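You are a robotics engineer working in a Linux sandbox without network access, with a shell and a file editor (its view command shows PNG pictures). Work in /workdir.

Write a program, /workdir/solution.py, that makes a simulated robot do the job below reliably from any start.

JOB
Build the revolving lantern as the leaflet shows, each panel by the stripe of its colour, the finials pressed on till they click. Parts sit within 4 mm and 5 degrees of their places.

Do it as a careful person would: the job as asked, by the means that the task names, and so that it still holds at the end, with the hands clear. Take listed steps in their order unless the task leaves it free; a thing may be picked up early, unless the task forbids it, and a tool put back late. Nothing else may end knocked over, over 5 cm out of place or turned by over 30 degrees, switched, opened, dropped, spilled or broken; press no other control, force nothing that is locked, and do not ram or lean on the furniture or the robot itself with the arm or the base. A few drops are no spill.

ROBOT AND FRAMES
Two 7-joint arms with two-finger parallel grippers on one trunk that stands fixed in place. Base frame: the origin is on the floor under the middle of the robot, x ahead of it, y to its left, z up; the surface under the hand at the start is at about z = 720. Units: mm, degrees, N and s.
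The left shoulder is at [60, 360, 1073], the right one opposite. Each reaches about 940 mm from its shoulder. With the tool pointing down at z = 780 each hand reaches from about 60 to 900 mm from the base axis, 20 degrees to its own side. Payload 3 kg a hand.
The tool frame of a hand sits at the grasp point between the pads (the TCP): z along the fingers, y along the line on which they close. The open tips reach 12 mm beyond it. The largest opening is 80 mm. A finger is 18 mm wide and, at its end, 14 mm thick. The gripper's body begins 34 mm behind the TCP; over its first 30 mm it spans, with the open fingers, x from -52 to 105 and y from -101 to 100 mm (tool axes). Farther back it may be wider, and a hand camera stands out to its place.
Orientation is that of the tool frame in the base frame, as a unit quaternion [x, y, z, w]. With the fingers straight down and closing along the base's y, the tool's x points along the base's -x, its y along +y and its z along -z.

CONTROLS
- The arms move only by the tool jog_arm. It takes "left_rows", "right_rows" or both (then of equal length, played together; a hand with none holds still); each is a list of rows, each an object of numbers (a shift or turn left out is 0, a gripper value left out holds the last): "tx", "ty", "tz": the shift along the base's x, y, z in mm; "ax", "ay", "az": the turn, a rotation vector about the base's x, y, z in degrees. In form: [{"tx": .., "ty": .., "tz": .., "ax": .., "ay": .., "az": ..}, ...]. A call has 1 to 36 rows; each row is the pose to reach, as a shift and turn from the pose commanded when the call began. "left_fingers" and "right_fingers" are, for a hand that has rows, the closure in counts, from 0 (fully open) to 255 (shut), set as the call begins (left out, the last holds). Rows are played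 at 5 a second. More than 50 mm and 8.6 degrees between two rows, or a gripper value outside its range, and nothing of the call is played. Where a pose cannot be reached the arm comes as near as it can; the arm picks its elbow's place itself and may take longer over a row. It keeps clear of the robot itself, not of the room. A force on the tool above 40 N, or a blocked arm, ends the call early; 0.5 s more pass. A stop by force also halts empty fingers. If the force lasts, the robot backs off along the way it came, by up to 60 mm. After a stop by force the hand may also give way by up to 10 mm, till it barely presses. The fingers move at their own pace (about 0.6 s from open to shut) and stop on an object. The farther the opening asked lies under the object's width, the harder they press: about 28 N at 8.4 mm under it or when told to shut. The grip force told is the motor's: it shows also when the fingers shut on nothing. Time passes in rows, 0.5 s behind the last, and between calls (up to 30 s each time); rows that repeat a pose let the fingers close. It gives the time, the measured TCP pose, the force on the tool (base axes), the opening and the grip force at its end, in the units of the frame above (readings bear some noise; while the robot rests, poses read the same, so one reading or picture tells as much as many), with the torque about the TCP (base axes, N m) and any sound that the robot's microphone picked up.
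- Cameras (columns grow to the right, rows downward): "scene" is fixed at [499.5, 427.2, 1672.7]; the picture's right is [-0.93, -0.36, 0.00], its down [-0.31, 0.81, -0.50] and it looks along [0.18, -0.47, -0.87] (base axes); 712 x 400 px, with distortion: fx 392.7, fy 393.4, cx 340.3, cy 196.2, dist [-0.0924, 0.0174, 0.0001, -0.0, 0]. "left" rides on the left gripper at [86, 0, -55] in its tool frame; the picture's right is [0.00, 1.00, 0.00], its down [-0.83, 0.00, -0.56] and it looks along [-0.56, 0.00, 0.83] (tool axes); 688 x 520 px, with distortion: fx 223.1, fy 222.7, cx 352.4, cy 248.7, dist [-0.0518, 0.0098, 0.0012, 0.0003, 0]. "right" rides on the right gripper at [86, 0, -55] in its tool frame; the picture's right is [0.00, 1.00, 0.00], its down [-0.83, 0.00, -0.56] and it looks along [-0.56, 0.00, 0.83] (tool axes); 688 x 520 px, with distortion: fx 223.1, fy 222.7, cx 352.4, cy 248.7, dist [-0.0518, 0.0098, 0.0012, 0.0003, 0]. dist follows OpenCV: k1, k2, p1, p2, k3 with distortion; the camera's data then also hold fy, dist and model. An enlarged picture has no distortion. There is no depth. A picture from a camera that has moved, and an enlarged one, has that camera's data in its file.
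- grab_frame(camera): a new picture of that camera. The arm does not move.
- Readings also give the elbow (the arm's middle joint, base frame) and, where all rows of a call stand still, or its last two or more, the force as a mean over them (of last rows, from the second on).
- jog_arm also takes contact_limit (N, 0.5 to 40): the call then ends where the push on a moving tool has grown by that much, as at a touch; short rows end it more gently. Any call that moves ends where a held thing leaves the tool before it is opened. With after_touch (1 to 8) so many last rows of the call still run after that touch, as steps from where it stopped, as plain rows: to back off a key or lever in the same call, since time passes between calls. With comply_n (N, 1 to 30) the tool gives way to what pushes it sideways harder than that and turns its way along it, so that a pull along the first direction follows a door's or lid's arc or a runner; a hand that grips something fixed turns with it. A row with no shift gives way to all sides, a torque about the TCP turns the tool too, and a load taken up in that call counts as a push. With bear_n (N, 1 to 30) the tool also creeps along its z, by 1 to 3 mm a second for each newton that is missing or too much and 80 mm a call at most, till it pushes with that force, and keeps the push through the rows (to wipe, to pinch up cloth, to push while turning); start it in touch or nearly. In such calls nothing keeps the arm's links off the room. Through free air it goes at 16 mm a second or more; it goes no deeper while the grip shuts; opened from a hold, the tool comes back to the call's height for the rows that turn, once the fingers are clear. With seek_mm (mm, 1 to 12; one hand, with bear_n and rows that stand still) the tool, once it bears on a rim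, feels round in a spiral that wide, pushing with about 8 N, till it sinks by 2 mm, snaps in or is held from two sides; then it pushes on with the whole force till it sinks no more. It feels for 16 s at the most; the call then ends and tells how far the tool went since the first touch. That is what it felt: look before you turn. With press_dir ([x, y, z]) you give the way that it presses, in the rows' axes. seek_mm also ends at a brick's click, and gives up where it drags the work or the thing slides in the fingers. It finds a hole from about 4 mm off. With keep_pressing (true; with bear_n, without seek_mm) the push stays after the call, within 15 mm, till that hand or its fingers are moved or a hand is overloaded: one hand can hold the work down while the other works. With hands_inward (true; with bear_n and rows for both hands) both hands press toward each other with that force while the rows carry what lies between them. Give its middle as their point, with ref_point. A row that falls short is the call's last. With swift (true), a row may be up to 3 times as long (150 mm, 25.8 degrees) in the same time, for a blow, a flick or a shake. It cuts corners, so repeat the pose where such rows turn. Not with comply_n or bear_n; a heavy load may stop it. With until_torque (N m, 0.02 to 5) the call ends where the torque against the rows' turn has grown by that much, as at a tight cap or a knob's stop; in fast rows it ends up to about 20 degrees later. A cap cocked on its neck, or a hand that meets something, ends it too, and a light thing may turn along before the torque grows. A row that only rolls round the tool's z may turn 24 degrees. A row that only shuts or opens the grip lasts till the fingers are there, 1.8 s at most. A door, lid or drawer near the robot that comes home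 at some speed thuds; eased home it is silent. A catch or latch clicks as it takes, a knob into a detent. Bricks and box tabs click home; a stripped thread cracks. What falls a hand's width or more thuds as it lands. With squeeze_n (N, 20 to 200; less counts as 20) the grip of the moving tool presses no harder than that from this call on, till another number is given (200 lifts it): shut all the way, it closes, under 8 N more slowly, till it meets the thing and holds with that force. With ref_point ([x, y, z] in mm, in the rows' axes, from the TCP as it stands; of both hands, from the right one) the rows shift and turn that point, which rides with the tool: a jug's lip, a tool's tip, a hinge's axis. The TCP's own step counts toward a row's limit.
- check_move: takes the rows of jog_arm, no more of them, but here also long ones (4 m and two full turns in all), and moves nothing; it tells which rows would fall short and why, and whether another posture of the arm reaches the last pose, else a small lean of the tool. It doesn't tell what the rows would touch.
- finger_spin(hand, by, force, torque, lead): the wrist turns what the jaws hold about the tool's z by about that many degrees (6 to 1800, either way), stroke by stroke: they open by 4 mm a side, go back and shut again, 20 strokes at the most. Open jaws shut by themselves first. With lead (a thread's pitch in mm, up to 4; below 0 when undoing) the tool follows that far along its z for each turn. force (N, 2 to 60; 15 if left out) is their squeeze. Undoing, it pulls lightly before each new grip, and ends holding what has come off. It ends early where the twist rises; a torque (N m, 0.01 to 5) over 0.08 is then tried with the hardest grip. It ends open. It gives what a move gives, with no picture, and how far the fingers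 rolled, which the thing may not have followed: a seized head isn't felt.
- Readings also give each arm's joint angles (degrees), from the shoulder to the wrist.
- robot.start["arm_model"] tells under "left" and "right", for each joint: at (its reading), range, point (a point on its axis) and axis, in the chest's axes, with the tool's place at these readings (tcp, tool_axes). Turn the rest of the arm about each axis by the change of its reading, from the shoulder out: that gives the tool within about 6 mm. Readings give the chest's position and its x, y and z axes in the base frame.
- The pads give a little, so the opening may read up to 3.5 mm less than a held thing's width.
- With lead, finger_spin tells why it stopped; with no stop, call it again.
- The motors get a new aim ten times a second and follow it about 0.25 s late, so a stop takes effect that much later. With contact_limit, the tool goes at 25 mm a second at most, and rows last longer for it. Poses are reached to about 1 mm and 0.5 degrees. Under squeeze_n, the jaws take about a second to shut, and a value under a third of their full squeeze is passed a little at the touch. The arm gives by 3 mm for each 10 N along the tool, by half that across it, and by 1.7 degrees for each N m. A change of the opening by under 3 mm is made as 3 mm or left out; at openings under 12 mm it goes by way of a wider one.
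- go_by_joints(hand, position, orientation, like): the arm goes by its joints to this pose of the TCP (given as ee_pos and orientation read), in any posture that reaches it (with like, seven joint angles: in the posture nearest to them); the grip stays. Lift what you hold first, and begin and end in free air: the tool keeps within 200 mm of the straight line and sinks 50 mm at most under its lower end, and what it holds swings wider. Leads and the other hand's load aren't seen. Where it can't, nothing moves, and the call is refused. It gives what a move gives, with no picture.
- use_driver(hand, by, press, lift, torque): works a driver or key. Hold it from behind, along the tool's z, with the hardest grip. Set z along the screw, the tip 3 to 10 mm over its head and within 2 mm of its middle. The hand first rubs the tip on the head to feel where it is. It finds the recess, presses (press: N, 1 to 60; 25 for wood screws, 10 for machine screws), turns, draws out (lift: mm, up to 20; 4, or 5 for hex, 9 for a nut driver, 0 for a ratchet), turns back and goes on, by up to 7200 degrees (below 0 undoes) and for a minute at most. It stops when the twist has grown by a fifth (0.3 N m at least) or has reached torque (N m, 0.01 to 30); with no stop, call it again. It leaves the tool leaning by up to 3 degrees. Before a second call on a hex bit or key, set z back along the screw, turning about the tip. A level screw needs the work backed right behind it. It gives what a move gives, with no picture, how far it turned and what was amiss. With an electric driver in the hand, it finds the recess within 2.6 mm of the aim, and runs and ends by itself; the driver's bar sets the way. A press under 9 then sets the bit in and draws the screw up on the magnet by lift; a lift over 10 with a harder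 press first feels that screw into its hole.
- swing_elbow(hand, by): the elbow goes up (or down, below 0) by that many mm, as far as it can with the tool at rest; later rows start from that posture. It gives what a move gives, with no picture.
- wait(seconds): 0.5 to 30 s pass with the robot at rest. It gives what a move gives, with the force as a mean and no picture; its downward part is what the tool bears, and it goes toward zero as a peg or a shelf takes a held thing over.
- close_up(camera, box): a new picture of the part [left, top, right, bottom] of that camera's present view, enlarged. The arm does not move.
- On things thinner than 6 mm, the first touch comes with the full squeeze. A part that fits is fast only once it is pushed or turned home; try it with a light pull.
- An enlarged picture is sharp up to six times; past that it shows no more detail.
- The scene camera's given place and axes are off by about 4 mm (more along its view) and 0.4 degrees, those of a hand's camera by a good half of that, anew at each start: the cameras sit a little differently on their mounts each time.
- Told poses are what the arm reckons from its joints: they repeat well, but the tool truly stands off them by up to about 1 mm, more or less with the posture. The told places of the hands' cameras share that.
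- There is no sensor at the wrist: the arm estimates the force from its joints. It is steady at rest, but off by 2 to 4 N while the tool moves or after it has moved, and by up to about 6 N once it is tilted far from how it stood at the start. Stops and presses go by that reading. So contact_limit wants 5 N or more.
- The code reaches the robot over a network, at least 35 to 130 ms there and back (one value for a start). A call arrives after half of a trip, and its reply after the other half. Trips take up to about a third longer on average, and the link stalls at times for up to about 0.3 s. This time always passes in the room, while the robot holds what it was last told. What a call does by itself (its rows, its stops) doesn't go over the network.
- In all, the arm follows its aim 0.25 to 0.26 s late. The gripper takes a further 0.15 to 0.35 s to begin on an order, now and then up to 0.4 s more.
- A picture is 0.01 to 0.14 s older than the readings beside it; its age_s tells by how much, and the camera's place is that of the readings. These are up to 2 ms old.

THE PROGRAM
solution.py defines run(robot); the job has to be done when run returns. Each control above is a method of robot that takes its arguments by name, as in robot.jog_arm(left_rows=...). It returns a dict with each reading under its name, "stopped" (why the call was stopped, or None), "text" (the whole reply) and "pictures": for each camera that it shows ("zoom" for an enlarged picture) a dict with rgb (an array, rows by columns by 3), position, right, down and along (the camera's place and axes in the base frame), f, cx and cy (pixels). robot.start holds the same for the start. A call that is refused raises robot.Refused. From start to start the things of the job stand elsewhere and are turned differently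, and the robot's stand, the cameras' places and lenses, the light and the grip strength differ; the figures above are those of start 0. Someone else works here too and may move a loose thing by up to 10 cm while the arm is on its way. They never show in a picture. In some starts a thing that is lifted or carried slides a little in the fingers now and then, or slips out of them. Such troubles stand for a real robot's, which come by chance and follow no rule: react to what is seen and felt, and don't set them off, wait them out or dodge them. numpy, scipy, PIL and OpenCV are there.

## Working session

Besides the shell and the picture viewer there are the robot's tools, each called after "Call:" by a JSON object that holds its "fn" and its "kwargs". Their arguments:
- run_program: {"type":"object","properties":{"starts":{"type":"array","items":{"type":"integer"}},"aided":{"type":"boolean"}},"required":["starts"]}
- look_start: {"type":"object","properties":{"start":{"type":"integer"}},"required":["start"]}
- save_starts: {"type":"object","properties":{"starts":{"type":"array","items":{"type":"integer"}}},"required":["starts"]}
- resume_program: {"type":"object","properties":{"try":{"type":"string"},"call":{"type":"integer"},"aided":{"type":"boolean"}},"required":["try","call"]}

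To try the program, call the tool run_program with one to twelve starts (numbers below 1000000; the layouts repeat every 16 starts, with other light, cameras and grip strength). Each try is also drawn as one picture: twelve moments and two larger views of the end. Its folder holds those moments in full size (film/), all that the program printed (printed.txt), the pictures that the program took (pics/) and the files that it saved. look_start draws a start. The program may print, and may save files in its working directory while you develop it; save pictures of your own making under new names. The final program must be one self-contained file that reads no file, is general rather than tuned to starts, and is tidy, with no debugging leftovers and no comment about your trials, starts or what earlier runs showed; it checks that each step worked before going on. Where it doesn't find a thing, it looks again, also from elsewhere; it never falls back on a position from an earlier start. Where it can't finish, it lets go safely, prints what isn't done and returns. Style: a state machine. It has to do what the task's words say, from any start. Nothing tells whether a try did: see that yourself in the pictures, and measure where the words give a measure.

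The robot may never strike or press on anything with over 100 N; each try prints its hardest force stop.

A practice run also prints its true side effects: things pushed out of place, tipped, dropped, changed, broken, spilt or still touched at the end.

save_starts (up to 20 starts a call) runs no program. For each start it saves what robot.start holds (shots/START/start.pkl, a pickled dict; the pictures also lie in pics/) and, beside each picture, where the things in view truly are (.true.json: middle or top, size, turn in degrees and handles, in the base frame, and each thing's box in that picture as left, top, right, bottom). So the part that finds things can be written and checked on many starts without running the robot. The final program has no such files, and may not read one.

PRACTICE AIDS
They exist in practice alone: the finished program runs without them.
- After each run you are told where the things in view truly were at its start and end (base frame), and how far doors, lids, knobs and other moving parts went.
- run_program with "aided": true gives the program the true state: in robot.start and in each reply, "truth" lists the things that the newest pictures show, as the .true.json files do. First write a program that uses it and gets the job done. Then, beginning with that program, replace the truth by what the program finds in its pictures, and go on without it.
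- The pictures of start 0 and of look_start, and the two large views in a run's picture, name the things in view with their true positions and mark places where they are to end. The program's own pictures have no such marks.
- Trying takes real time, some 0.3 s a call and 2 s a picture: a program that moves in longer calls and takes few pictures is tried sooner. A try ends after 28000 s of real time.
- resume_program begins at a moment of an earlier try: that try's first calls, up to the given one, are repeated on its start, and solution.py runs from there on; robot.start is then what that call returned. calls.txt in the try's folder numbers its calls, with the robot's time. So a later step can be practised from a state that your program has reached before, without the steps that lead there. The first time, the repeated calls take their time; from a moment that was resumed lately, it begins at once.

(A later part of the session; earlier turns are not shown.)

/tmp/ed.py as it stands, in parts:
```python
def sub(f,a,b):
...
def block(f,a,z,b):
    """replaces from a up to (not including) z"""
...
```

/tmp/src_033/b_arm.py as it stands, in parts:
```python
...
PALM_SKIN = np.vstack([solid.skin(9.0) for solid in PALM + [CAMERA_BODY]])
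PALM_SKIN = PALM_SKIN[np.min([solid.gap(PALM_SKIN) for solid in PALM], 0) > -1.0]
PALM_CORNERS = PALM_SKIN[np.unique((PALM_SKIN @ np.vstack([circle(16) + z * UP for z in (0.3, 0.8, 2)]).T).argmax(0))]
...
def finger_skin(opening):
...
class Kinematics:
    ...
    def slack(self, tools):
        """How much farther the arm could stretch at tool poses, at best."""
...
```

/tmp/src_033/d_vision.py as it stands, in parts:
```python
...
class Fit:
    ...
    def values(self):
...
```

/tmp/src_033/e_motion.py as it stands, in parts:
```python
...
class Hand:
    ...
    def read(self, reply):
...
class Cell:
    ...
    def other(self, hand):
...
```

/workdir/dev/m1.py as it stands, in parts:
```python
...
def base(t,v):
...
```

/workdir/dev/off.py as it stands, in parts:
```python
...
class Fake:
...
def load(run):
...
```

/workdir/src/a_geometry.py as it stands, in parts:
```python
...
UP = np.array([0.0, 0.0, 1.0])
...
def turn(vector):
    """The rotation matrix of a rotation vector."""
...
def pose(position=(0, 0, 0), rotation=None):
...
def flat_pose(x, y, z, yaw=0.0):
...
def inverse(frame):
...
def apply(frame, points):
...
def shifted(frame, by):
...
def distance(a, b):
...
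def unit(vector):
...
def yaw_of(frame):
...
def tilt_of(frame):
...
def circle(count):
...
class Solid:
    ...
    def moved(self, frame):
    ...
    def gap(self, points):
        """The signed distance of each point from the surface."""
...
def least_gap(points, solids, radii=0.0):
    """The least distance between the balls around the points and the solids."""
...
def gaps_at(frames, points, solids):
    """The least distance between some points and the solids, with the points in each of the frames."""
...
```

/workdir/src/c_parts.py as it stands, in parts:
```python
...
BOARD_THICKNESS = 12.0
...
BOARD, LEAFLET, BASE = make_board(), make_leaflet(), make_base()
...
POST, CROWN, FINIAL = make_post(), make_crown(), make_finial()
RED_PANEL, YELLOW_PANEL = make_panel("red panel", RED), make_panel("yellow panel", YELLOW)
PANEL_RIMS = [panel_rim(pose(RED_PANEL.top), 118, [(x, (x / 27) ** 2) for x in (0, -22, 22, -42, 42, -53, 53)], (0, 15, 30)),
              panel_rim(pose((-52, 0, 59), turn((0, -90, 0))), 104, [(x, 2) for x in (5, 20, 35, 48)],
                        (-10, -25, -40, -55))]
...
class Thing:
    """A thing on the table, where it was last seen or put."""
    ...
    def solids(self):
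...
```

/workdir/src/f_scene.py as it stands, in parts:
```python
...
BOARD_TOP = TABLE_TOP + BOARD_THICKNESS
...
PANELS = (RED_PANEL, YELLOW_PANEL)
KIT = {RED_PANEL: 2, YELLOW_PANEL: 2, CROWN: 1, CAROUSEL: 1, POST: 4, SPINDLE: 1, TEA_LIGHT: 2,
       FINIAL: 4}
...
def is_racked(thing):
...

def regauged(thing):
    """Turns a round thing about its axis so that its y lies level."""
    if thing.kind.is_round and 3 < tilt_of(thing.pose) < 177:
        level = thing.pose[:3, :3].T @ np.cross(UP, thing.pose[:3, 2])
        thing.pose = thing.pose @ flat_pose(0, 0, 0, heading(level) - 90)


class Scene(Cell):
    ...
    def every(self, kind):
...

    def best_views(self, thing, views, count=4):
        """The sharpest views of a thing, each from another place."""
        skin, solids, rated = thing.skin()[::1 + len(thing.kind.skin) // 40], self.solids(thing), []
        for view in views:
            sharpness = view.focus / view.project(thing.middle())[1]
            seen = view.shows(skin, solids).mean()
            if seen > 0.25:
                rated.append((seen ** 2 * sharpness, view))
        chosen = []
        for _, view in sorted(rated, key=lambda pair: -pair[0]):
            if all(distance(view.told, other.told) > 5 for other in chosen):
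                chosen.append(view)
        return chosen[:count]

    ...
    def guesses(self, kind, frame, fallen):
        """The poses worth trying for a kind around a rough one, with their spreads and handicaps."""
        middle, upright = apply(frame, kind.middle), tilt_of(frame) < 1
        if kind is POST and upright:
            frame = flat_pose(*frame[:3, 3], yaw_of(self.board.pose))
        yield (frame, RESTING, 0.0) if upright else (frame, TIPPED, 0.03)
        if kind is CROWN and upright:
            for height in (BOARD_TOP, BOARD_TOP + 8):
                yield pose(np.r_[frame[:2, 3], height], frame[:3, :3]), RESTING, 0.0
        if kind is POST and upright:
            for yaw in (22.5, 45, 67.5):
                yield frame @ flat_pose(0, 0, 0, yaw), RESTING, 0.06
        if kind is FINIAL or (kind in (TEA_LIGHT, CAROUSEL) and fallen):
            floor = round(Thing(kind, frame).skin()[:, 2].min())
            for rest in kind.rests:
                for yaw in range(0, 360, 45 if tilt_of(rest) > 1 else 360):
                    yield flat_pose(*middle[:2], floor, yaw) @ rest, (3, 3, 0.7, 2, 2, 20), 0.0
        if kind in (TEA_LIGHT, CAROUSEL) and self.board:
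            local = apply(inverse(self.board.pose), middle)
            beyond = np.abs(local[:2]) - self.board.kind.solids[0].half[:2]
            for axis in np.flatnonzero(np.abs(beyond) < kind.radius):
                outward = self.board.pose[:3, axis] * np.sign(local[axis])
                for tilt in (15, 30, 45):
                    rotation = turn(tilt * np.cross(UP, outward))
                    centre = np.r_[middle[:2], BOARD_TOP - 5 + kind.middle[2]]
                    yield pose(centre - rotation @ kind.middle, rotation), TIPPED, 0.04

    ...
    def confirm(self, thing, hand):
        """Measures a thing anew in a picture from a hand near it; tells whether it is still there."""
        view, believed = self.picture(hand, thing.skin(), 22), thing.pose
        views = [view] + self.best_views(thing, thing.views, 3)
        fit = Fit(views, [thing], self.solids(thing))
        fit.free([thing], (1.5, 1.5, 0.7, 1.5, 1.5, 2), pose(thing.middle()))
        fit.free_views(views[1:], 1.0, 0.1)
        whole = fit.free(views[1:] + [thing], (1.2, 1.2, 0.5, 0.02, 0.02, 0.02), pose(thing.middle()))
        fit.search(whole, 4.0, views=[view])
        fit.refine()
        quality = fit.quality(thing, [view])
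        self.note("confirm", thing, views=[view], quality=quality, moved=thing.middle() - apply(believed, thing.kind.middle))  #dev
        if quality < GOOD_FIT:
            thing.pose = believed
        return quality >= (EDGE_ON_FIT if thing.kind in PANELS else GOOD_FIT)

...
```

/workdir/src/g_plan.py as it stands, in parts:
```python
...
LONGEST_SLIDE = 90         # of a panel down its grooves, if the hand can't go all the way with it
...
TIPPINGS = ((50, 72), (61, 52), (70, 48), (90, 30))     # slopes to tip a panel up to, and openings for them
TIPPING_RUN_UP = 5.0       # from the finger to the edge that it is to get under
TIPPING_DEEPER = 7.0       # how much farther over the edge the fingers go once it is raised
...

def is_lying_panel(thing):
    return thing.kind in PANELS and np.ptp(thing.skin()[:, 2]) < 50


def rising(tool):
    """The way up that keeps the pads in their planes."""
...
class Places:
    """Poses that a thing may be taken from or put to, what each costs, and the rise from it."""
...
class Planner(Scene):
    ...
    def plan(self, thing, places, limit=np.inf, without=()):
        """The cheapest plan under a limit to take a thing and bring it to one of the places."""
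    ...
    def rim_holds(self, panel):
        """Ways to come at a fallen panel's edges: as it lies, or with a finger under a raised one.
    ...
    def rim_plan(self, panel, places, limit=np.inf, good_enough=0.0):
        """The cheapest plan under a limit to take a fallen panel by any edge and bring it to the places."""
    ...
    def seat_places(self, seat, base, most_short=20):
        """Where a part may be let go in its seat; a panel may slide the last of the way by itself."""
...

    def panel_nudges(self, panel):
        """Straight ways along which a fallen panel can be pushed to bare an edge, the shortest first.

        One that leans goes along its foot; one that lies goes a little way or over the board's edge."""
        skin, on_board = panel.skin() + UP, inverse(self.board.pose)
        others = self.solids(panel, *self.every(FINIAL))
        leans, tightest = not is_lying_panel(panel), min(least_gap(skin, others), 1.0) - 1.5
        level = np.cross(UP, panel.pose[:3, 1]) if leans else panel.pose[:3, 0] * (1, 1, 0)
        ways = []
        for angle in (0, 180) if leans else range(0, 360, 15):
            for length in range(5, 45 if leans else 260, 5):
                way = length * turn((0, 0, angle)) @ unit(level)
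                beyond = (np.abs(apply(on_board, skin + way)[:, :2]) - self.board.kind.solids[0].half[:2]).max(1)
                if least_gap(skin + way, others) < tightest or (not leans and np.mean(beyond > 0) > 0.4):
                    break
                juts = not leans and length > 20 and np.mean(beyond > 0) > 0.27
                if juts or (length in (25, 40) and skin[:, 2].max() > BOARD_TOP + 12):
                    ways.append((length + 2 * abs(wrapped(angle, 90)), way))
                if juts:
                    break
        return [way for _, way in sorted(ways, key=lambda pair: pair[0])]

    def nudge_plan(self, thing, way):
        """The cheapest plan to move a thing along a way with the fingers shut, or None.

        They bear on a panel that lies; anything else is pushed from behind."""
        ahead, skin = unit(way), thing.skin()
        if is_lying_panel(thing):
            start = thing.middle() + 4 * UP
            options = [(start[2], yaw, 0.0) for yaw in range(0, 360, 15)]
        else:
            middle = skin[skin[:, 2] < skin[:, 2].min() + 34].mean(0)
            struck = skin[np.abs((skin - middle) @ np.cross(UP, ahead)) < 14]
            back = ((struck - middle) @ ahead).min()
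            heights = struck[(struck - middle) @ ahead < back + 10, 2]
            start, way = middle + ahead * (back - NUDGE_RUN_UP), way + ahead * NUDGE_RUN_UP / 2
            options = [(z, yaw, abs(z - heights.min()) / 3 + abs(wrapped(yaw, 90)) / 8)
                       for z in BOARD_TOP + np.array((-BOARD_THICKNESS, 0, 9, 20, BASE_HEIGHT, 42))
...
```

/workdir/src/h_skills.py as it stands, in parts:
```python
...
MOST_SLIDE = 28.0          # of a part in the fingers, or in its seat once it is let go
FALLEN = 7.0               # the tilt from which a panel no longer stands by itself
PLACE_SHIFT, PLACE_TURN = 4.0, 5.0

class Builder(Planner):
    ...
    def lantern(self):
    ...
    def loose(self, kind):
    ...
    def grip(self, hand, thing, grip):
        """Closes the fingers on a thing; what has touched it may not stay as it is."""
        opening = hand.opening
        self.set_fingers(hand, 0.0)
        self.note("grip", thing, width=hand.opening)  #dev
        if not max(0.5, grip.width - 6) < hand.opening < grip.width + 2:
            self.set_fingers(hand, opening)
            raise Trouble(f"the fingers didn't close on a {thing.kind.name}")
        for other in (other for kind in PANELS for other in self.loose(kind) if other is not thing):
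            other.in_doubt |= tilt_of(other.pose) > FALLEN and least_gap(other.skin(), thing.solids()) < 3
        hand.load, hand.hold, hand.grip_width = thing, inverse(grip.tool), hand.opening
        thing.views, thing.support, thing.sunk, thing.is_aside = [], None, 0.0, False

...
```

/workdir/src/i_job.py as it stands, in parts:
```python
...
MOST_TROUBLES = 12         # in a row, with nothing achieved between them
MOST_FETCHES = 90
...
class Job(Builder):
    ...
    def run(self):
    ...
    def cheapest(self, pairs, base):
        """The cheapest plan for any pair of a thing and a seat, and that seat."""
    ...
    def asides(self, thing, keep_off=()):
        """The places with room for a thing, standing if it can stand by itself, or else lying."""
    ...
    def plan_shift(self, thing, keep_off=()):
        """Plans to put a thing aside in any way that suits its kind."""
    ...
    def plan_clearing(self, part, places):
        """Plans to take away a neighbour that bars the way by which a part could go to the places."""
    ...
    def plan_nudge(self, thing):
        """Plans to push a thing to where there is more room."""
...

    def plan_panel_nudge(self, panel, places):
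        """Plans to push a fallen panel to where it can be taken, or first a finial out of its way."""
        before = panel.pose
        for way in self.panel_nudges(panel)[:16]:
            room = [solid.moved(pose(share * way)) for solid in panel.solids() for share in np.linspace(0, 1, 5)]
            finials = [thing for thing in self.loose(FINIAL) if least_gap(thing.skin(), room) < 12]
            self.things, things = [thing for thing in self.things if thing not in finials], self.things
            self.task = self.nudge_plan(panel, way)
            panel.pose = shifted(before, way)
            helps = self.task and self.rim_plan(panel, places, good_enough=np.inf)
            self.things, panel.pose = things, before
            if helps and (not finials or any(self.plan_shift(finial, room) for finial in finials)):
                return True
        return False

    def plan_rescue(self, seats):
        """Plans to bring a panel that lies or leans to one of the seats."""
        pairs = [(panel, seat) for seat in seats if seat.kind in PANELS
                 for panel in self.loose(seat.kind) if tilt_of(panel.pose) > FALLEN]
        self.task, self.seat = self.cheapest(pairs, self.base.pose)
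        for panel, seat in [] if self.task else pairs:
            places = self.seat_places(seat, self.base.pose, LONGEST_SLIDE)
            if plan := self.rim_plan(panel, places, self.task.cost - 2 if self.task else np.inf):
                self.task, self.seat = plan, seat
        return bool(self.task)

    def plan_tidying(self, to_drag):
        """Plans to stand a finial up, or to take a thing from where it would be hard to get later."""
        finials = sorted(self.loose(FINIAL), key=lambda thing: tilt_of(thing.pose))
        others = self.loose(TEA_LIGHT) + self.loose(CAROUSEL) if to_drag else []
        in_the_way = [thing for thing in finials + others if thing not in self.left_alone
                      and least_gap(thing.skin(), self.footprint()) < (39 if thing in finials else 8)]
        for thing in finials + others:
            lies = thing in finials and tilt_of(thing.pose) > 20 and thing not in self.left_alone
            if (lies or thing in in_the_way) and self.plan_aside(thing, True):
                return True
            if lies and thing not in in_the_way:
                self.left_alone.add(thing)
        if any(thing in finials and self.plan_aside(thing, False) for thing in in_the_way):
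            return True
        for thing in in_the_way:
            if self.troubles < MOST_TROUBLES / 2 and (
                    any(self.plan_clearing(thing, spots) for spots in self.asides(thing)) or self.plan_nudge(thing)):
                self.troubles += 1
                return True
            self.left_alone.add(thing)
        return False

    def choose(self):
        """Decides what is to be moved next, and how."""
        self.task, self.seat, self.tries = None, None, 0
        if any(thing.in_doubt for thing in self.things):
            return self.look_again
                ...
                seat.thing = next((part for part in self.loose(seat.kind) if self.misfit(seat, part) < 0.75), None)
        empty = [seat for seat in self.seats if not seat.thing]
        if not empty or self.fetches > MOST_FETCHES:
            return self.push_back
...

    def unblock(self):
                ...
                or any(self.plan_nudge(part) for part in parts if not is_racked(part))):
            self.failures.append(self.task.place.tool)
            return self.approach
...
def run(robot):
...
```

```bash
cd /workdir && python - <<'E'
exec(open('/workdir/dev/ed.py').read())
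# helpers
sub('h_skills.py',"FALLEN = 7.0               # the tilt from which a panel no longer stands by itself\n","")
sub('h_skills.py',"other.in_doubt |= tilt_of(other.pose) > FALLEN and least_gap","other.in_doubt |= is_fallen_panel(other) and least_gap")
sub('f_scene.py','''def regauged(thing):''','''def is_fallen_panel(thing):
    return thing.kind in PANELS and tilt_of(thing.pose) > 7


def is_lying_panel(thing):
    return thing.kind in PANELS and np.ptp(thing.skin()[:, 2]) < 50


def regauged(thing):''')
sub('g_plan.py','''def is_lying_panel(thing):
    return thing.kind in PANELS and np.ptp(thing.skin()[:, 2]) < 50


''','')
sub('f_scene.py','''    def best_views(self, thing, views, count=4):''','''    def past_board(self, points):
        """How far some points lie beyond the board's edges, along its x and along its y."""
        return np.abs(apply(inverse(self.board.pose), points)[..., :2]) - self.board.kind.solids[0].half[:2]

    def best_views(self, thing, views, count=4):''')
sub('f_scene.py','''            local = apply(inverse(self.board.pose), middle)
            beyond = np.abs(local[:2]) - self.board.kind.solids[0].half[:2]
            for axis in np.flatnonzero(np.abs(beyond) < kind.radius):
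''','''            local = apply(inverse(self.board.pose), middle)
            for axis in np.flatnonzero(np.abs(self.past_board(middle)) < kind.radius):
''')
sub('f_scene.py','''        fit.free([thing], (1.5, 1.5, 0.7, 1.5, 1.5, 2), pose(thing.middle()))
''','''        pitch = 0.3 if thing.kind in PANELS and not is_fallen_panel(thing) else 1.5
        fit.free([thing], (1.5, 1.5, 0.7, 1.5, pitch, 2), flat_pose(*thing.middle(), yaw_of(believed)))
''')
block('g_plan.py','    def panel_nudges(self, panel):','    def nudge_plan(self, thing, way):','''    def tipped_off(self, panel, frame):
        """How a flat panel comes to rest whose middle has been pushed past the board's far edge."""
        middle, outward = apply(frame, panel.kind.middle), self.board.pose[:3, 0]
        edge = middle - self.past_board(middle)[0] * outward
        overhang = ((apply(frame, panel.kind.skin) - edge) @ outward).max()
        slope = math.degrees(math.asin(BOARD_THICKNESS / overhang))
        return pose(edge, turn(slope * np.cross(UP, outward))) @ shifted(frame, -edge)

    def panel_nudges(self, panel):
        """Runs of pushes that bare an edge of a fallen panel, and the pose that each leads to.

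        One that leans goes along its foot. One that lies goes a little way if it lies high, or till
        it juts over an edge of the board, or till it tips over the far one."""
        skin = panel.skin()[::2] + UP
        others = [solid for solid in self.solids(panel, *self.every(FINIAL)) if solid.gap(skin).min() < 300]
        tightest = min(least_gap(skin, others), 1.0) - 1.5

        def slides(direction, most, start=0.0):
            ways = np.outer(np.arange(3, most, 3), direction)
            gaps = gaps_at(np.array([pose(start + way) for way in ways]), skin, others)
            return ways[np.logical_and.accumulate(gaps > tightest)]

        if not is_lying_panel(panel):
            foot = unit(np.cross(UP, panel.pose[:3, 1]))
            return [([way], shifted(panel.pose, way)) for side in (1, -1) for way in slides(side * foot, 43)[7::5]]
        around, runs = circle(24) @ self.board.pose[:3, :3].T, []
        if skin[:, 2].max() > BOARD_TOP + 12:
            runs += [([way], shifted(panel.pose, way)) for ahead in around for way in slides(ahead, 43)[7::5]]
        firsts = [[way] for ahead in around[::6] for way in slides(ahead, 130)[13::14]]
        for first, ahead in itertools.chain(itertools.product([[]], around), itertools.product(firsts, around[::6])):
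            for way in slides(ahead, 260, sum(first))[3:]:
                end = shifted(panel.pose, sum(first) + way)
                past = self.past_board(apply(end, panel.kind.middle))
                is_far = apply(end, panel.kind.middle)[0] > self.board.pose[0, 3]
                tips = is_far and past[0] > TIPPING_OFF
                if tips or past[1] > -JUTTING or (not is_far and past[0] > -JUTTING):
                    runs.append((first + [way], self.tipped_off(panel, end) if tips else end))
                    break
        chosen = []
        for ways, end in sorted(runs, key=lambda run: sum(40 + np.abs(way).sum() for way in run[0])):
            if all(distance(end, other) > 14 for _, other in chosen):
                chosen.append((ways, end))
        return chosen

''')
sub('g_plan.py','''            start = thing.middle() + 4 * UP
''','''            start = skin[self.past_board(skin + way).max(1) < 0].mean(0) + 4 * UP
''')
sub('g_plan.py','''TIPPING_RUN_UP = 5.0 ''','''JUTTING = 22.0             # from the board's edge to the middle of a panel that juts over it
TIPPING_OFF = 6.0          # how far past that edge the middle goes for the panel to tip over it
TIPPING_RUN_UP = 5.0 ''')
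block('i_job.py','    def plan_panel_nudge(self, panel, places):','    def plan_tidying(','''    def plan_panel_nudge(self, panel, places):
        """Plans to push a fallen panel to where it can be taken, or first a finial out of its way."""
        before, things = panel.pose, self.things
        for ways, end in self.panel_nudges(panel)[:16]:
            starts = np.cumsum([0 * UP] + ways, 0)
            room = [solid.moved(pose(start + share * way)) for solid in panel.solids()
                    for start, way in zip(starts, ways) for share in np.linspace(0, 1, 5)]
            finials = [thing for thing in self.loose(FINIAL) if least_gap(thing.skin(), room) < 12]
            self.things, plans = [thing for thing in things if thing not in finials], []
            for start, way in zip(starts, ways):
                panel.pose = shifted(before, start)
                plans.append(all(plans) and self.nudge_plan(panel, way))
            panel.pose = end
            helps = all(plans) and self.rim_plan(panel, places, good_enough=np.inf)
            self.things, panel.pose, self.task = things, before, plans[0]
            if helps and (not finials or any(self.plan_shift(finial, room) for finial in finials)):
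                return True
        return False

    def plan_rescue(self, pairs):
        """Plans to bring a panel that lies or leans to a seat, for any pair of the two."""
        self.task, self.seat = self.cheapest(pairs, self.base.pose)
        for panel, seat in [] if self.task else pairs:
            places = self.seat_places(seat, self.base.pose, LONGEST_SLIDE)
            if plan := self.rim_plan(panel, places, self.task.cost - 2 if self.task else np.inf):
                self.task, self.seat = plan, seat
        return bool(self.task)

    def intruders(self, seat):
        """The loose things that are in the way of a part into a seat."""
        way = [solid.moved(shifted(self.base.pose @ seat.local, share * seat.depth * UP))
               for solid in seat.kind.solids for share in (0, 0.5, 1)]
        return [thing for kind in KIT for thing in self.loose(kind) if least_gap(thing.skin(), way) < 2]

    def due_seats(self):
        """The empty seats of the first step that isn't done."""
        empty = [seat for seat in self.seats if not seat.thing]
        return [seat for seat in empty if seat.step == empty[0].step]

    def due_pairs(self):
        """The pairs of a part and a seat that is due, where no other thing hinders the two."""
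        supports = [thing.support for thing in self.things]
        return [(part, seat) for seat in self.due_seats() for part in self.loose(seat.kind)
                if part not in supports and set(self.intruders(seat)) <= {part}]

''')
block('i_job.py','        empty = [seat for seat in self.seats if not seat.thing]\n        if not empty or self.fetches','            self.failures.append(self.task.place.tool)','''        if not self.due_seats() or self.fetches > MOST_FETCHES:
            return self.push_back
        to_drag = len(self.lantern()) == 1 and distance(self.base.pose, self.site) > 8
        if self.plan_tidying(to_drag):
            return self.approach
        if to_drag:
            self.task = self.plan(self.base, Places(self.site @ self.base.kind.symmetries[:1]))
            if self.task:
                return self.approach
        pairs = self.due_pairs()
        if self.plan_rescue([pair for pair in pairs if is_fallen_panel(pair[0])]):
            return self.approach
        for seat in self.due_seats():
            self.task, self.seat = self.cheapest([pair for pair in pairs if pair[1] is seat], self.base.pose)
            if self.task:
                return self.approach
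        return self.unblock

    def unblock(self):
        """Makes room when no hand can bring the next part to its place as things stand."""
        seat = self.due_seats()[0]
        parts, places = self.loose(seat.kind), self.seat_places(seat, self.base.pose)
        strays = [part for part in parts if not part.is_aside and not is_racked(part)]
        strays += [thing for thing in self.intruders(seat) if thing not in strays]
        self.troubles += 1
        if self.troubles <= MOST_TROUBLES and (
                any(self.plan_panel_nudge(part, self.seat_places(own, self.base.pose, LONGEST_SLIDE))
                    for part, own in self.due_pairs() if is_fallen_panel(part))
                or any(self.plan_shift(part) for part in strays)
                or any(self.plan_clearing(part, places) for part in parts)
                or any(self.plan_clearing(part, spots) for part in strays for spots in self.asides(part))
                or any(self.plan_shift(part) for part in parts if part not in strays)
                or any(self.plan_nudge(part) for part in parts if not is_racked(part))):
''')
E
cat > dev/rp.py <<'E'
# offline test of the choices on recorded poses of fallen panels
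exec(open('/workdir/dev/off.py').read())
def job_from(state):
    st=pickle.load(open(state,'rb'));job=Job(Fake(st['start']));K={k.name:k for k in list(globals().values()) if isinstance(k,Kind)}
    job.things=T=[Thing(K[n],p) for n,p,_ in st['things']]
    for seat,i in zip(job.seats,st['seats']):seat.thing=None if i is None else T[i]
    job.base,job.board=job.every(BASE)[0],job.every(BOARD)[0];job.origin,job.site=st['origin'],st['site']
    return job
def last_panel(job,kind,frame):
    """all panels seated but one"""
    job.things=[t for t in job.things if t.kind not in PANELS]
    free=[s for s in job.seats if s.kind is kind][-1]
    for s in job.seats:
        if s.step==6:
            s.thing=None if s is free else Thing(s.kind,job.base.pose@s.local)
            if s.thing:job.things.append(s.thing)
    job.things.append(Thing(kind,frame));return job.things[-1]
def show(job,label):
    t=time.time();B=job.origin[:3,3];job.troubles=0
    try:
        st=job.choose()
        if st==job.unblock:st=st()
    except Trouble as e:print(label,'NONE',e,'%.0fs'%(time.time()-t));return
    p=job.task;print(label,p.thing.kind.name,p.hand.name,'c%.1f'%p.cost,'nudge' if p.is_nudge else 'arc' if p.arc else 'direct','open',p.pick.opening,'tcp',p.pick.tool[:3,3]-B,'z',p.pick.tool[:3,2]*10,'by',(p.place.frame-p.pick.frame)[:3,3],'%.0fs'%(time.time()-t),flush=True)
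    return p
def mk(kind,mid,rot):return pose(np.array(mid)-rot@kind.middle,rot)
E
cat > /tmp/t7.py <<'E'
exec(open('/workdir/dev/rp.py').read())
for mid,yaw in [((108,-236),-176),((84.6,-150),-174),((93.4,-224),-90),((117,-287),-62)][int(sys.argv[1])::2]:
    job=job_from('/workdir/states/028_start76_320.pkl');B=job.origin[:3,3]
    f=last_panel(job,RED_PANEL,mk(RED_PANEL,B+(*mid,1.9),turn((0,0,yaw))@turn((90,0,0))))
    t=time.time();r=job.panel_nudges(f);print(mid,len(r),'%.1fs'%(time.time()-t),[np.round(w)[:,:2].tolist() for w,_ in r[:6]])
    for _ in range(3):
        p=show(job,str(f.middle()-B))
        if not p or not p.is_nudge:break
        f.pose=p.place.frame
        if job.past_board(f.middle())[0]>0:f.pose=job.tipped_off(f,f.pose)
E
(timeout 500 python /tmp/t7.py 0 > /tmp/o0 2>&1 & timeout 500 python /tmp/t7.py 1 > /tmp/o1 2>&1; wait); cat /tmp/o0 /tmp/o1
```

```text
all:2106: RuntimeWarning: Mean of empty slice.
numpy/_core/_methods.py:136: RuntimeWarning: invalid value encountered in divide
  ret = um.true_divide(
(108, -236) 19 1.1s [[[21.0, 0.0]], [[19.0, 19.0]], [[19.0, -19.0]], [[20.0, -34.0]], [[19.0, -70.0]], [[42.0, 0.0], [12.0, 0.0]]]
[ 108.  -236.     1.9] red panel right c0.8 nudge open 16 tcp [  88.9 -214.5   20.8] z [ 2.6  0.  -9.7] by [   0.3 -165.    -0. ] 17s
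[ 108.3 -401.     1.9] red panel right c31.1 arc open 48 tcp [  57.7 -448.5   15.1] z [ 2.4  3.5 -9.1] by [-161.8  342.7   66.4] 1s
(93.4, -224) 17 1.1s [[[33.0, 0.0]], [[34.0, -19.0]], [[34.0, -34.0]], [[33.0, -57.0]], [[42.0, 0.0], [12.0, 0.0]], [[42.0, 0.0], [-0.0, 12.0]]]
[  93.4 -224.     1.9] red panel right c0.8 nudge open 16 tcp [  78.6 -205.4   20.8] z [ 2.6  0.  -9.7] by [   0.3 -177.    -0. ] 32s
[  93.7 -401.     1.9] red panel right c27.7 arc open 48 tcp [  49.9 -453.2   15.1] z [ 3.3 -2.6 -9.1] by [-210.3  401.5   66.4] 2s
all:2106: RuntimeWarning: Mean of empty slice.
numpy/_core/_methods.py:136: RuntimeWarning: invalid value encountered in divide
  ret = um.true_divide(
(84.6, -150) 0 0.7s []
[  84.6 -150.     1.9] NONE no red panel can be brought to its place 1s
(117, -287) 21 0.8s [[[12.0, 0.0]], [[10.0, 18.0]], [[11.0, -18.0]], [[9.0, 35.0]], [[9.0, -35.0]], [[42.0, 0.0], [-12.0, -0.0]]]
[ 117.  -287.     1.9] red panel right c0.9 nudge open 16 tcp [  91.6 -285.7   20.8] z [ 2.5 -0.7 -9.7] by [  0.1 -84.   -0. ] 15s
[ 117.1 -371.     1.9] red panel right c2.0 nudge open 16 tcp [  84.7 -369.    20.8] z [ 2.5  0.7 -9.7] by [12.  0. -0.] 1s
[ 129.  -371.     0.7] red panel right c24.0 arc open 72 tcp [ 113.4 -428.3   32.2] z [ 6.5  1.  -7.6] by [-238.3  343.8   65. ] 2s
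```

```bash
cd /workdir && python - <<'E'
exec(open('/workdir/dev/ed.py').read())
sub('g_plan.py','''        firsts = [[way] for ahead in around[::6] for way in slides(ahead, 130)[13::14]]
''','''        firsts = [[way] for ahead in around[::6] for way in slides(ahead, 130)[13::14]
                  if self.past_board(panel.middle() + way).max() < 0]
''')
E
cat > /tmp/t8.py <<'E'
exec(open('/workdir/dev/rp.py').read())
job=job_from('/workdir/states/028_start76_320.pkl');B=job.origin[:3,3]
for y in (-236,-265,-294):
  f=last_panel(job,RED_PANEL,mk(RED_PANEL,B+(128,y,1.9),turn((0,0,-176))@turn((90,0,0))))
  f.pose=job.tipped_off(f,f.pose);print(f.skin().min(0)-B,f.skin().max(0)-B)
  seat=[s for s in job.seats if s.kind is RED_PANEL][-1];pl=job.seat_places(seat,job.base.pose,90)
  others=job.solids(f);near=[s for s in others if s.gap(f.middle()[None])[0]<330];h=job.right
  for frame,ways,start,jaws,arc in job.rim_holds(f):
    tools=start@np.array([g.tool for g in ways])
    corners=np.vstack([PALM_CORNERS,finger_skin(jaws.width+jaws.spares[-1])[::12]])
    g=gaps_at(tools,corners,near)
    if not arc:continue
    solids=near+f.solids()+[s.moved(pose(-sh)) for sh in arc for s in near]
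    gp=[min(least_gap(apply(t,PALM_SKIN),solids)-3,least_gap(apply(t,finger_skin(jaws.width)),solids)-.8) for t in tools[g>.8]]
    print(jaws.width,(frame@PANEL_RIMS[0][0])[:3,2],tools[0,:3,3]-B,'coarse %.1f'%g.max(),(g>.8).sum(),'fine',np.round(max(gp+[-99]),1),'slack',h.arm.slack(tools).max().round(),h.arm.slack(np.array([shifted(t,arc[-1]) for t in tools])).max().round())
  print(job.rim_plan(f,pl))
E
timeout 500 python /tmp/t8.py
```

```text
[  72.6 -298.5  -11.6] [ 183.1 -173.5   12.4]
72 [-0.1  1.   0. ] [ 129.6 -198.7   23.2] coarse -3.3 0 fine -99 slack -17.0 -19.0
52 [-0.1  1.   0. ] [ 127.3 -194.2   12.9] coarse 0.9 2 fine -4.3 slack -16.0 -23.0
48 [-0.1  1.   0. ] [ 126.5 -194.2    8.7] coarse 3.4 7 fine -2.7 slack -16.0 -28.0
72 [ 0.1 -1.  -0. ] [ 134.5 -272.7   21.7] coarse -1.7 0 fine -99 slack -66.0 -56.0
52 [ 0.1 -1.  -0. ] [ 132.9 -277.5   11.4] coarse 1.7 3 fine -3.4 slack -56.0 -47.0
48 [ 0.1 -1.  -0. ] [ 132.1 -277.6    7.2] coarse 4.7 12 fine -1.7 slack -47.0 -40.0
72 [-0.1  1.   0. ] [ 129.6 -198.7   23.2] coarse -0.1 0 fine -99 slack 76.0 77.0
52 [-0.1  1.   0. ] [ 127.3 -194.2   12.9] coarse 2.8 4 fine -4.7 slack 76.0 74.0
48 [-0.1  1.   0. ] [ 126.5 -194.2    8.7] coarse 4.9 10 fine -3.1 slack 76.0 69.0
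72 [ 0.1 -1.  -0. ] [ 134.5 -272.7   21.7] coarse -1.6 0 fine -99 slack 37.0 51.0
52 [ 0.1 -1.  -0. ] [ 132.9 -277.5   11.4] coarse 2.6 3 fine -3.4 slack 43.0 58.0
48 [ 0.1 -1.  -0. ] [ 132.1 -277.6    7.2] coarse 4.5 14 fine -1.0 slack 49.0 64.0
72 [-0.1  1.   0. ] [  98.2 -232.9   32.6] coarse -1.5 0 fine -99 slack 90.0 64.0
52 [-0.1  1.   0. ] [  93.5 -233.1   22.2] coarse 1.7 13 fine -3.5 slack 80.0 39.0
48 [-0.1  1.   0. ] [  93.4 -233.1   17.9] coarse 4.0 22 fine -2.1 slack 62.0 7.0
72 [ 0.1 -1.  -0. ] [  98.9 -243.9   32.5] coarse -2.7 0 fine -99 slack 80.0 53.0
52 [ 0.1 -1.  -0. ] [  94.3 -244.1   22.1] coarse 1.4 4 fine -4.5 slack 68.0 27.0
48 [ 0.1 -1.  -0. ] [  94.2 -244.1   17.7] coarse 3.7 21 fine -2.7 slack 49.0 -6.0
None
[  72.6 -327.5  -11.6] [ 183.1 -202.5   12.4]
72 [-0.1  1.   0. ] [ 129.6 -227.7   23.2] coarse -1.8 0 fine -99 slack -14.0 -17.0
52 [-0.1  1.   0. ] [ 127.3 -223.2   12.9] coarse 1.7 3 fine -3.4 slack -13.0 -23.0
48 [-0.1  1.   0. ] [ 126.5 -223.2    8.7] coarse 3.6 8 fine -1.8 slack -14.0 -29.0
72 [ 0.1 -1.  -0. ] [ 134.5 -301.7   21.7] coarse -1.7 0 fine -99 slack -74.0 -63.0
52 [ 0.1 -1.  -0. ] [ 132.9 -306.5   11.4] coarse 1.7 3 fine -3.4 slack -63.0 -52.0
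48 [ 0.1 -1.  -0. ] [ 132.1 -306.6    7.2] coarse 4.7 12 fine -1.7 slack -53.0 -44.0
72 [-0.1  1.   0. ] [ 129.6 -227.7   23.2] coarse -0.0 0 fine -99 slack 78.0 77.0
52 [-0.1  1.   0. ] [ 127.3 -223.2   12.9] coarse 2.9 5 fine -2.6 slack 77.0 72.0
48 [-0.1  1.   0. ] [ 126.5 -223.2    8.7] coarse 4.9 14 fine -1.0 slack 77.0 66.0
72 [ 0.1 -1.  -0. ] [ 134.5 -301.7   21.7] coarse -1.5 0 fine -99 slack 29.0 45.0
52 [ 0.1 -1.  -0. ] [ 132.9 -306.5   11.4] coarse 2.6 3 fine -3.4 slack 36.0 53.0
48 [ 0.1 -1.  -0. ] [ 132.1 -306.6    7.2] coarse 4.5 12 fine -1.0 slack 43.0 61.0
72 [-0.1  1.   0. ] [  98.2 -261.9   32.7] coarse -1.5 0 fine -99 slack 90.0 63.0
52 [-0.1  1.   0. ] [  93.5 -262.1   22.2] coarse 1.7 14 fine -3.5 slack 80.0 39.0
48 [-0.1  1.   0. ] [  93.4 -262.1   17.9] coarse 4.0 23 fine -1.9 slack 62.0 7.0
72 [ 0.1 -1.  -0. ] [  98.9 -272.9   32.5] coarse -2.6 0 fine -99 slack 77.0 49.0
52 [ 0.1 -1.  -0. ] [  94.3 -273.1   22.1] coarse 1.4 4 fine -4.3 slack 64.0 23.0
48 [ 0.1 -1.  -0. ] [  94.2 -273.1   17.8] coarse 3.7 21 fine -2.7 slack 44.0 -10.0
None
[  72.6 -356.5  -11.6] [ 183.1 -231.5   12.4]
72 [-0.1  1.   0. ] [ 129.6 -256.7   23.2] coarse -1.8 0 fine -99 slack -11.0 -17.0
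52 [-0.1  1.   0. ] [ 127.3 -252.2   13. ] coarse 1.7 3 fine -3.4 slack -12.0 -23.0
48 [-0.1  1.   0. ] [ 126.5 -252.2    8.7] coarse 3.6 8 fine -1.8 slack -14.0 -32.0
72 [ 0.1 -1.  -0. ] [ 134.5 -330.7   21.7] coarse -0.2 0 fine -99 slack -83.0 -71.0
52 [ 0.1 -1.  -0. ] [ 132.9 -335.5   11.4] coarse 2.0 5 fine -3.4 slack -72.0 -59.0
48 [ 0.1 -1.  -0. ] [ 132.1 -335.6    7.2] coarse 4.7 12 fine -1.7 slack -61.0 -49.0
72 [-0.1  1.   0. ] [ 129.6 -256.7   23.2] coarse -0.0 0 fine -99 slack 78.0 75.0
52 [-0.1  1.   0. ] [ 127.3 -252.2   13. ] coarse 2.9 6 fine -2.6 slack 77.0 70.0
48 [-0.1  1.   0. ] [ 126.5 -252.2    8.7] coarse 4.9 14 fine -1.0 slack 76.0 63.0
72 [ 0.1 -1.  -0. ] [ 134.5 -330.7   21.7] coarse 0.0 0 fine -99 slack 20.0 37.0
52 [ 0.1 -1.  -0. ] [ 132.9 -335.5   11.4] coarse 2.6 5 fine -2.5 slack 28.0 47.0
48 [ 0.1 -1.  -0. ] [ 132.1 -335.6    7.2] coarse 4.5 12 fine -0.9 slack 35.0 56.0
72 [-0.1  1.   0. ] [  98.2 -290.9   32.7] coarse -1.5 0 fine -99 slack 88.0 62.0
52 [-0.1  1.   0. ] [  93.5 -291.1   22.2] coarse 1.7 14 fine -3.5 slack 78.0 38.0
48 [-0.1  1.   0. ] [  93.4 -291.1   17.9] coarse 4.0 23 fine -1.9 slack 61.0 6.0
72 [ 0.1 -1.  -0. ] [  98.9 -301.9   32.5] coarse -2.6 0 fine -99 slack 72.0 44.0
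52 [ 0.1 -1.  -0. ] [  94.3 -302.1   22.1] coarse 1.5 4 fine -5.3 slack 58.0 18.0
48 [ 0.1 -1.  -0. ] [  94.2 -302.1   17.8] coarse 3.8 21 fine -2.7 slack 39.0 -15.0
None
```

```bash
cd /workdir && cat > /tmp/t8.py <<'E'
exec(open('/workdir/dev/rp.py').read())
job=job_from('/workdir/states/028_start76_320.pkl');B=job.origin[:3,3]
for y in (-265,):
  f=last_panel(job,RED_PANEL,mk(RED_PANEL,B+(128,y,1.9),turn((0,0,-176))@turn((90,0,0))))
  f.pose=job.tipped_off(f,f.pose);print(f.skin().min(0)-B,f.skin().max(0)-B)
  others=job.solids(f);near=[s for s in others if s.gap(f.middle()[None])[0]<330];h=job.right
  for frame,ways,start,jaws,arc in job.rim_holds(f):
    tools=start@np.array([g.tool for g in ways])
    if not arc or tools[0,0,3]-B[0]>110 or jaws.width!=48:continue
    print(np.array(arc))
    solids=near+f.solids()+[s.moved(pose(-sh)) for sh in arc for s in near]
    for t in tools[::2]:
        a=min((s.gap(apply(t,PALM_SKIN)).min(),k) for k,s in enumerate(solids));b=min((s.gap(apply(t,finger_skin(48))).min(),k) for k,s in enumerate(solids))
        print(t[:3,3]-B,t[:3,2]*10,'palm %.1f'%a[0],a[1]//len(near),solids[a[1]].frame[:3,3]-B,'finger %.1f'%b[0],b[1]//len(near),solids[b[1]].frame[:3,3]-B)
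    break
E
timeout 500 python /tmp/t8.py
```

```text
[  72.6 -327.5  -11.6] [ 183.1 -202.5   12.4]
[[ 7.   0.5  0. ]
 [17.8  0.9 30.2]
 [37.3  1.9 55.7]
 [65.5  3.6 74.9]
 [67.9  3.8 68.3]]
[  93.4 -262.1   17.9] [ 3.5 -1.4 -9.3] palm 0.0 1 [   7.7 -225.9    9.9] finger -5.9 0 [-42.3  -0.2  -6. ]
[  93.5 -261.3   17.7] [ 3.4 -3.9 -8.6] palm -4.0 1 [   7.7 -225.9    9.9] finger -5.6 0 [-42.3  -0.2  -6. ]
[  93.6 -260.6   17.3] [ 3.  -6.1 -7.3] palm -4.4 0 [  14.7 -225.4    9.9] finger -5.8 0 [-42.3  -0.2  -6. ]
[  93.7 -260.1   16.8] [ 2.5 -8.  -5.5] palm -5.8 1 [-49.3  -0.7  -6. ] finger -6.0 0 [-42.3  -0.2  -6. ]
[  92.4 -262.2   20.7] [ 3.5 -1.4 -9.3] palm 2.8 1 [   7.7 -225.9    9.9] finger -4.5 0 [-42.3  -0.2  -6. ]
[  92.5 -261.4   20.5] [ 3.4 -3.9 -8.6] palm -3.8 1 [   7.7 -225.9    9.9] finger -5.5 0 [-42.3  -0.2  -6. ]
[  92.6 -260.7   20.1] [ 3.  -6.1 -7.3] palm -3.9 1 [   7.7 -225.9    9.9] finger -5.8 0 [-42.3  -0.2  -6. ]
[  92.7 -260.2   19.6] [ 2.5 -8.  -5.5] palm -5.6 1 [-49.3  -0.7  -6. ] finger -5.3 0 [-42.3  -0.2  -6. ]
[  91.4 -262.3   23.5] [ 3.5 -1.4 -9.3] palm 5.6 1 [   7.7 -225.9    9.9] finger -1.6 0 [-42.3  -0.2  -6. ]
[  91.4 -261.5   23.3] [ 3.4 -3.9 -8.6] palm -1.0 1 [   7.7 -225.9    9.9] finger -2.7 0 [-42.3  -0.2  -6. ]
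[  91.5 -260.9   22.9] [ 3.  -6.1 -7.3] palm -4.2 1 [   7.7 -225.9    9.9] finger -3.0 0 [-42.3  -0.2  -6. ]
[  91.7 -260.3   22.4] [ 2.5 -8.  -5.5] palm -5.4 1 [-49.3  -0.7  -6. ] finger -2.5 0 [-42.3  -0.2  -6. ]
[  92.4 -247.1   18.1] [ 3.5 -1.4 -9.3] palm 0.2 1 [   7.7 -225.9    9.9] finger -5.7 0 [-42.3  -0.2  -6. ]
[  92.4 -246.4   17.9] [ 3.4 -3.9 -8.6] palm -3.9 1 [   7.7 -225.9    9.9] finger -5.7 1 [-49.3  -0.7  -6. ]
[  92.5 -245.7   17.5] [ 3.  -6.1 -7.3] palm -3.9 1 [   7.7 -225.9    9.9] finger -5.6 0 [-42.3  -0.2  -6. ]
[  92.7 -245.1   17. ] [ 2.5 -8.  -5.5] palm -16.4 5 [154.9  52.   45.6] finger -5.8 0 [-42.3  -0.2  -6. ]
[  91.4 -247.2   20.9] [ 3.5 -1.4 -9.3] palm 3.0 1 [   7.7 -225.9    9.9] finger -4.3 0 [-42.3  -0.2  -6. ]
[  91.4 -246.5   20.7] [ 3.4 -3.9 -8.6] palm -2.9 1 [   7.7 -225.9    9.9] finger -5.3 0 [-42.3  -0.2  -6. ]
[  91.5 -245.8   20.3] [ 3.  -6.1 -7.3] palm -4.5 1 [  20.7 -225.9    9.9] finger -5.6 0 [-42.3  -0.2  -6. ]
[  91.7 -245.2   19.8] [ 2.5 -8.  -5.5] palm -16.2 5 [154.9  52.   45.6] finger -5.2 0 [-42.3  -0.2  -6. ]
[  90.4 -247.3   23.7] [ 3.5 -1.4 -9.3] palm 5.8 1 [   7.7 -225.9    9.9] finger -1.5 0 [-42.3  -0.2  -6. ]
[  90.4 -246.6   23.5] [ 3.4 -3.9 -8.6] palm -0.8 1 [   7.7 -225.9    9.9] finger -2.5 0 [-42.3  -0.2  -6. ]
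[  90.5 -245.9   23.1] [ 3.  -6.1 -7.3] palm -4.5 1 [   7.7 -225.9    9.9] finger -2.8 0 [-42.3  -0.2  -6. ]
[  90.7 -245.3   22.6] [ 2.5 -8.  -5.5] palm -15.4 5 [154.9  52.   45.6] finger -2.3 0 [-42.3  -0.2  -6. ]
[  91.4 -232.1   18.3] [ 3.5 -1.4 -9.3] palm 0.4 1 [   7.7 -225.9    9.9] finger -5.8 1 [-49.3  -0.7  -6. ]
[  91.4 -231.4   18.1] [ 3.4 -3.9 -8.6] palm -3.2 0 [  14.7 -225.4    9.9] finger -5.9 1 [-49.3  -0.7  -6. ]
[  91.5 -230.7   17.7] [ 3.  -6.1 -7.3] palm -8.0 5 [154.9  52.   45.6] finger -5.5 1 [-49.3  -0.7  -6. ]
[  91.7 -230.2   17.1] [ 2.5 -8.  -5.5] palm -18.5 5 [154.9  52.   45.6] finger -5.8 1 [-49.3  -0.7  -6. ]
[  90.4 -232.2   21.1] [ 3.5 -1.4 -9.3] palm 3.2 1 [   7.7 -225.9    9.9] finger -4.1 0 [-42.3  -0.2  -6. ]
[  90.4 -231.5   20.9] [ 3.4 -3.9 -8.6] palm -1.9 1 [   7.7 -225.9    9.9] finger -5.1 0 [-42.3  -0.2  -6. ]
[  90.5 -230.8   20.5] [ 3.  -6.1 -7.3] palm -7.8 5 [154.9  52.   45.6] finger -5.4 0 [-42.3  -0.2  -6. ]
[  90.7 -230.3   20. ] [ 2.5 -8.  -5.5] palm -18.2 4 [157.2  52.3  39. ] finger -5.0 0 [-42.3  -0.2  -6. ]
[  89.3 -232.4   23.9] [ 3.5 -1.4 -9.3] palm 6.1 1 [   7.7 -225.9    9.9] finger -1.3 0 [-42.3  -0.2  -6. ]
[  89.4 -231.6   23.7] [ 3.4 -3.9 -8.6] palm -0.6 1 [   7.7 -225.9    9.9] finger -2.3 0 [-42.3  -0.2  -6. ]
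[  89.5 -230.9   23.3] [ 3.  -6.1 -7.3] palm -6.9 5 [154.9  52.   45.6] finger -2.6 0 [-42.3  -0.2  -6. ]
[  89.6 -230.4   22.8] [ 2.5 -8.  -5.5] palm -18.0 5 [154.9  52.   45.6] finger -2.1 0 [-42.3  -0.2  -6. ]
[  90.5 -219.2   18.4] [ 3.5 -1.4 -9.3] palm 0.6 1 [   7.7 -225.9    9.9] finger -6.0 1 [-49.3  -0.7  -6. ]
[  90.5 -218.4   18.2] [ 3.4 -3.9 -8.6] palm -3.0 0 [  14.7 -225.4    9.9] finger -5.9 0 [-42.3  -0.2  -6. ]
[  90.6 -217.7   17.8] [ 3.  -6.1 -7.3] palm -15.0 5 [154.9  52.   45.6] finger -5.7 1 [-49.3  -0.7  -6. ]
[  90.8 -217.2   17.3] [ 2.5 -8.  -5.5] palm -19.0 5 [154.9  52.   45.6] finger -6.0 1 [-49.3  -0.7  -6. ]
[  89.5 -219.3   21.3] [ 3.5 -1.4 -9.3] palm 3.5 1 [   7.7 -225.9    9.9] finger -3.9 0 [-42.3  -0.2  -6. ]
[  89.5 -218.5   21.1] [ 3.4 -3.9 -8.6] palm -1.3 5 [154.9  52.   45.6] finger -4.9 0 [-42.3  -0.2  -6. ]
[  89.6 -217.9   20.7] [ 3.  -6.1 -7.3] palm -12.8 5 [154.9  52.   45.6] finger -5.2 0 [-42.3  -0.2  -6. ]
[  89.8 -217.3   20.1] [ 2.5 -8.  -5.5] palm -18.9 5 [154.9  52.   45.6] finger -4.8 0 [-42.3  -0.2  -6. ]
[  88.5 -219.4   24.1] [ 3.5 -1.4 -9.3] palm 6.5 1 [   7.7 -225.9    9.9] finger -1.1 0 [-42.3  -0.2  -6. ]
[  88.5 -218.6   23.9] [ 3.4 -3.9 -8.6] palm -0.8 5 [137.   52.4  54.5] finger -2.1 0 [-42.3  -0.2  -6. ]
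[  88.6 -218.    23.5] [ 3.  -6.1 -7.3] palm -10.9 5 [154.9  52.   45.6] finger -2.4 0 [-42.3  -0.2  -6. ]
[  88.7 -217.4   22.9] [ 2.5 -8.  -5.5] palm -18.5 5 [154.9  52.   45.6] finger -2.0 0 [-42.3  -0.2  -6. ]
```

```bash
cd /workdir && cat > /tmp/t7.py <<'E'
exec(open('/workdir/dev/rp.py').read())
TIPPING_DEEPER=float(sys.argv[1])
for shift in ((0,0,0),(50,100,0)):
  for mid,yaw in [((108,-236),-176),((93.4,-224),-90),((117,-287),-62)]:
    job=job_from('/workdir/states/028_start76_320.pkl')
    for t in job.things:t.pose=shifted(t.pose,shift)
    job.origin=job.site=shifted(job.origin,shift);B=job.origin[:3,3]
    f=last_panel(job,RED_PANEL,mk(RED_PANEL,B+(*mid,1.9),turn((0,0,yaw))@turn((90,0,0))))
    for _ in range(3):
        p=show(job,str(B[:2])+str(f.middle()-B))
        if not p or not p.is_nudge:break
        f.pose=p.place.frame
        if job.past_board(f.middle())[0]>0:f.pose=job.tipped_off(f,f.pose)
E
(timeout 500 python /tmp/t7.py 7 > /tmp/o0 2>&1 & timeout 500 python /tmp/t7.py 9.5 > /tmp/o1 2>&1; wait); cat /tmp/o0; echo; cat /tmp/o1
```

```text
[ 760.1 -180. ][ 108.  -236.     1.9] red panel right c0.8 nudge open 16 tcp [  88.9 -214.5   20.8] z [ 2.6  0.  -9.7] by [   0.3 -165.    -0. ] 14s
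[ 760.1 -180. ][ 108.3 -401.     1.9] red panel right c31.1 arc open 48 tcp [  57.7 -448.5   15.1] z [ 2.4  3.5 -9.1] by [-161.8  342.7   66.4] 1s
[ 760.1 -180. ][  93.4 -224.     1.9] red panel right c0.8 nudge open 16 tcp [  78.6 -205.4   20.8] z [ 2.6  0.  -9.7] by [   0.3 -177.    -0. ] 18s
[ 760.1 -180. ][  93.7 -401.     1.9] red panel right c27.7 arc open 48 tcp [  49.9 -453.2   15.1] z [ 3.3 -2.6 -9.1] by [-210.3  401.5   66.4] 2s
[ 760.1 -180. ][ 117.  -287.     1.9] red panel right c0.9 nudge open 16 tcp [  91.6 -285.7   20.8] z [ 2.5 -0.7 -9.7] by [  0.1 -84.   -0. ] 10s
[ 760.1 -180. ][ 117.1 -371.     1.9] red panel right c2.0 nudge open 16 tcp [  84.7 -369.    20.8] z [ 2.5  0.7 -9.7] by [12.  0. -0.] 1s
[ 760.1 -180. ][ 129.  -371.     0.7] red panel right c24.0 arc open 72 tcp [ 113.4 -428.3   32.2] z [ 6.5  1.  -7.6] by [-238.3  343.8   65. ] 2s
[810.1 -80. ][ 108.  -236.     1.9] NONE no red panel can be brought to its place 11s
[810.1 -80. ][  93.4 -224.     1.9] NONE no red panel can be brought to its place 18s
[810.1 -80. ][ 117.  -287.     1.9] red panel right c5.2 nudge open 16 tcp [  86.5 -267.6   21.3] z [ 4.8  1.3 -8.7] by [   0.2 -126.    -0. ] 8s
[810.1 -80. ][ 117.2 -413.     1.9] red panel right c4.1 nudge open 16 tcp [  79.2 -395.9   21.3] z [ 4.3  2.5 -8.7] by [12.  0. -0.] 2s
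[810.1 -80. ][ 129.1 -413.     0.6] red panel right c13.2 arc open 72 tcp [  93.9 -433.2   34.9] z [ 6.5  1.  -7.6] by [-238.4  385.8   35. ] 0s

[ 760.1 -180. ][ 108.  -236.     1.9] red panel right c26.7 arc open 48 tcp [ 131.6 -279.    17.2] z [ 4.8  3.3 -8.1] by [-161.5  177.7   26.4] 0s
[ 760.1 -180. ][  93.4 -224.     1.9] red panel right c0.5 nudge open 16 tcp [  60.2 -224.    19.4] z [  0.   0. -10.] by [33.   0.1 -0. ] 2s
[ 760.1 -180. ][ 126.3 -223.9    0.7] red panel right c12.3 arc open 48 tcp [  82.3 -223.9   27.2] z [ 3.4 -0.  -9.4] by [-242.   224.5   38.4] 2s
[ 760.1 -180. ][ 117.  -287.     1.9] red panel right c0.8 nudge open 16 tcp [  86.  -294.3   20.8] z [ 2.5 -0.7 -9.7] by [12.  0. -0.] 2s
[ 760.1 -180. ][ 128.9 -287.     0.7] red panel right c21.0 arc open 48 tcp [  70.8 -272.    26.4] z [ 2.7  2.1 -9.4] by [-238.1  259.8   55. ] 1s
[810.1 -80. ][ 108.  -236.     1.9] red panel right c4.9 nudge open 16 tcp [  76.6 -235.8   21.3] z [ 4.8 -1.3 -8.7] by [ 19.1 -19.1  -0. ] 7s
[810.1 -80. ][ 127.  -255.1    0.6] red panel right c31.1 arc open 48 tcp [  73.5 -214.2   26.7] z [ 3.6 -2.7 -8.9] by [-188.7  314.5   68.5] 3s
[810.1 -80. ][  93.4 -224.     1.9] red panel right c4.9 nudge open 16 tcp [  75.  -205.4   21.3] z [ 4.8 -1.3 -8.7] by [   0.3 -177.    -0. ] 54s
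[810.1 -80. ][  93.7 -401.     1.9] red panel right c22.8 arc open 52 tcp [  47.8 -454.    21.3] z [ 4.8  0.  -8.7] by [-210.3  401.5   66.4] 2s
[810.1 -80. ][ 117.  -287.     1.9] red panel right c5.2 nudge open 16 tcp [  86.8 -272.1   21.3] z [ 4.8  1.3 -8.7] by [   0.2 -114.    -0. ] 11s
[810.1 -80. ][ 117.2 -401.     1.9] red panel right c25.4 arc open 52 tcp [  86.5 -440.5   20.9] z [ 6.1 -2.4 -7.6] by [-226.9  373.8   26.4] 1s
```

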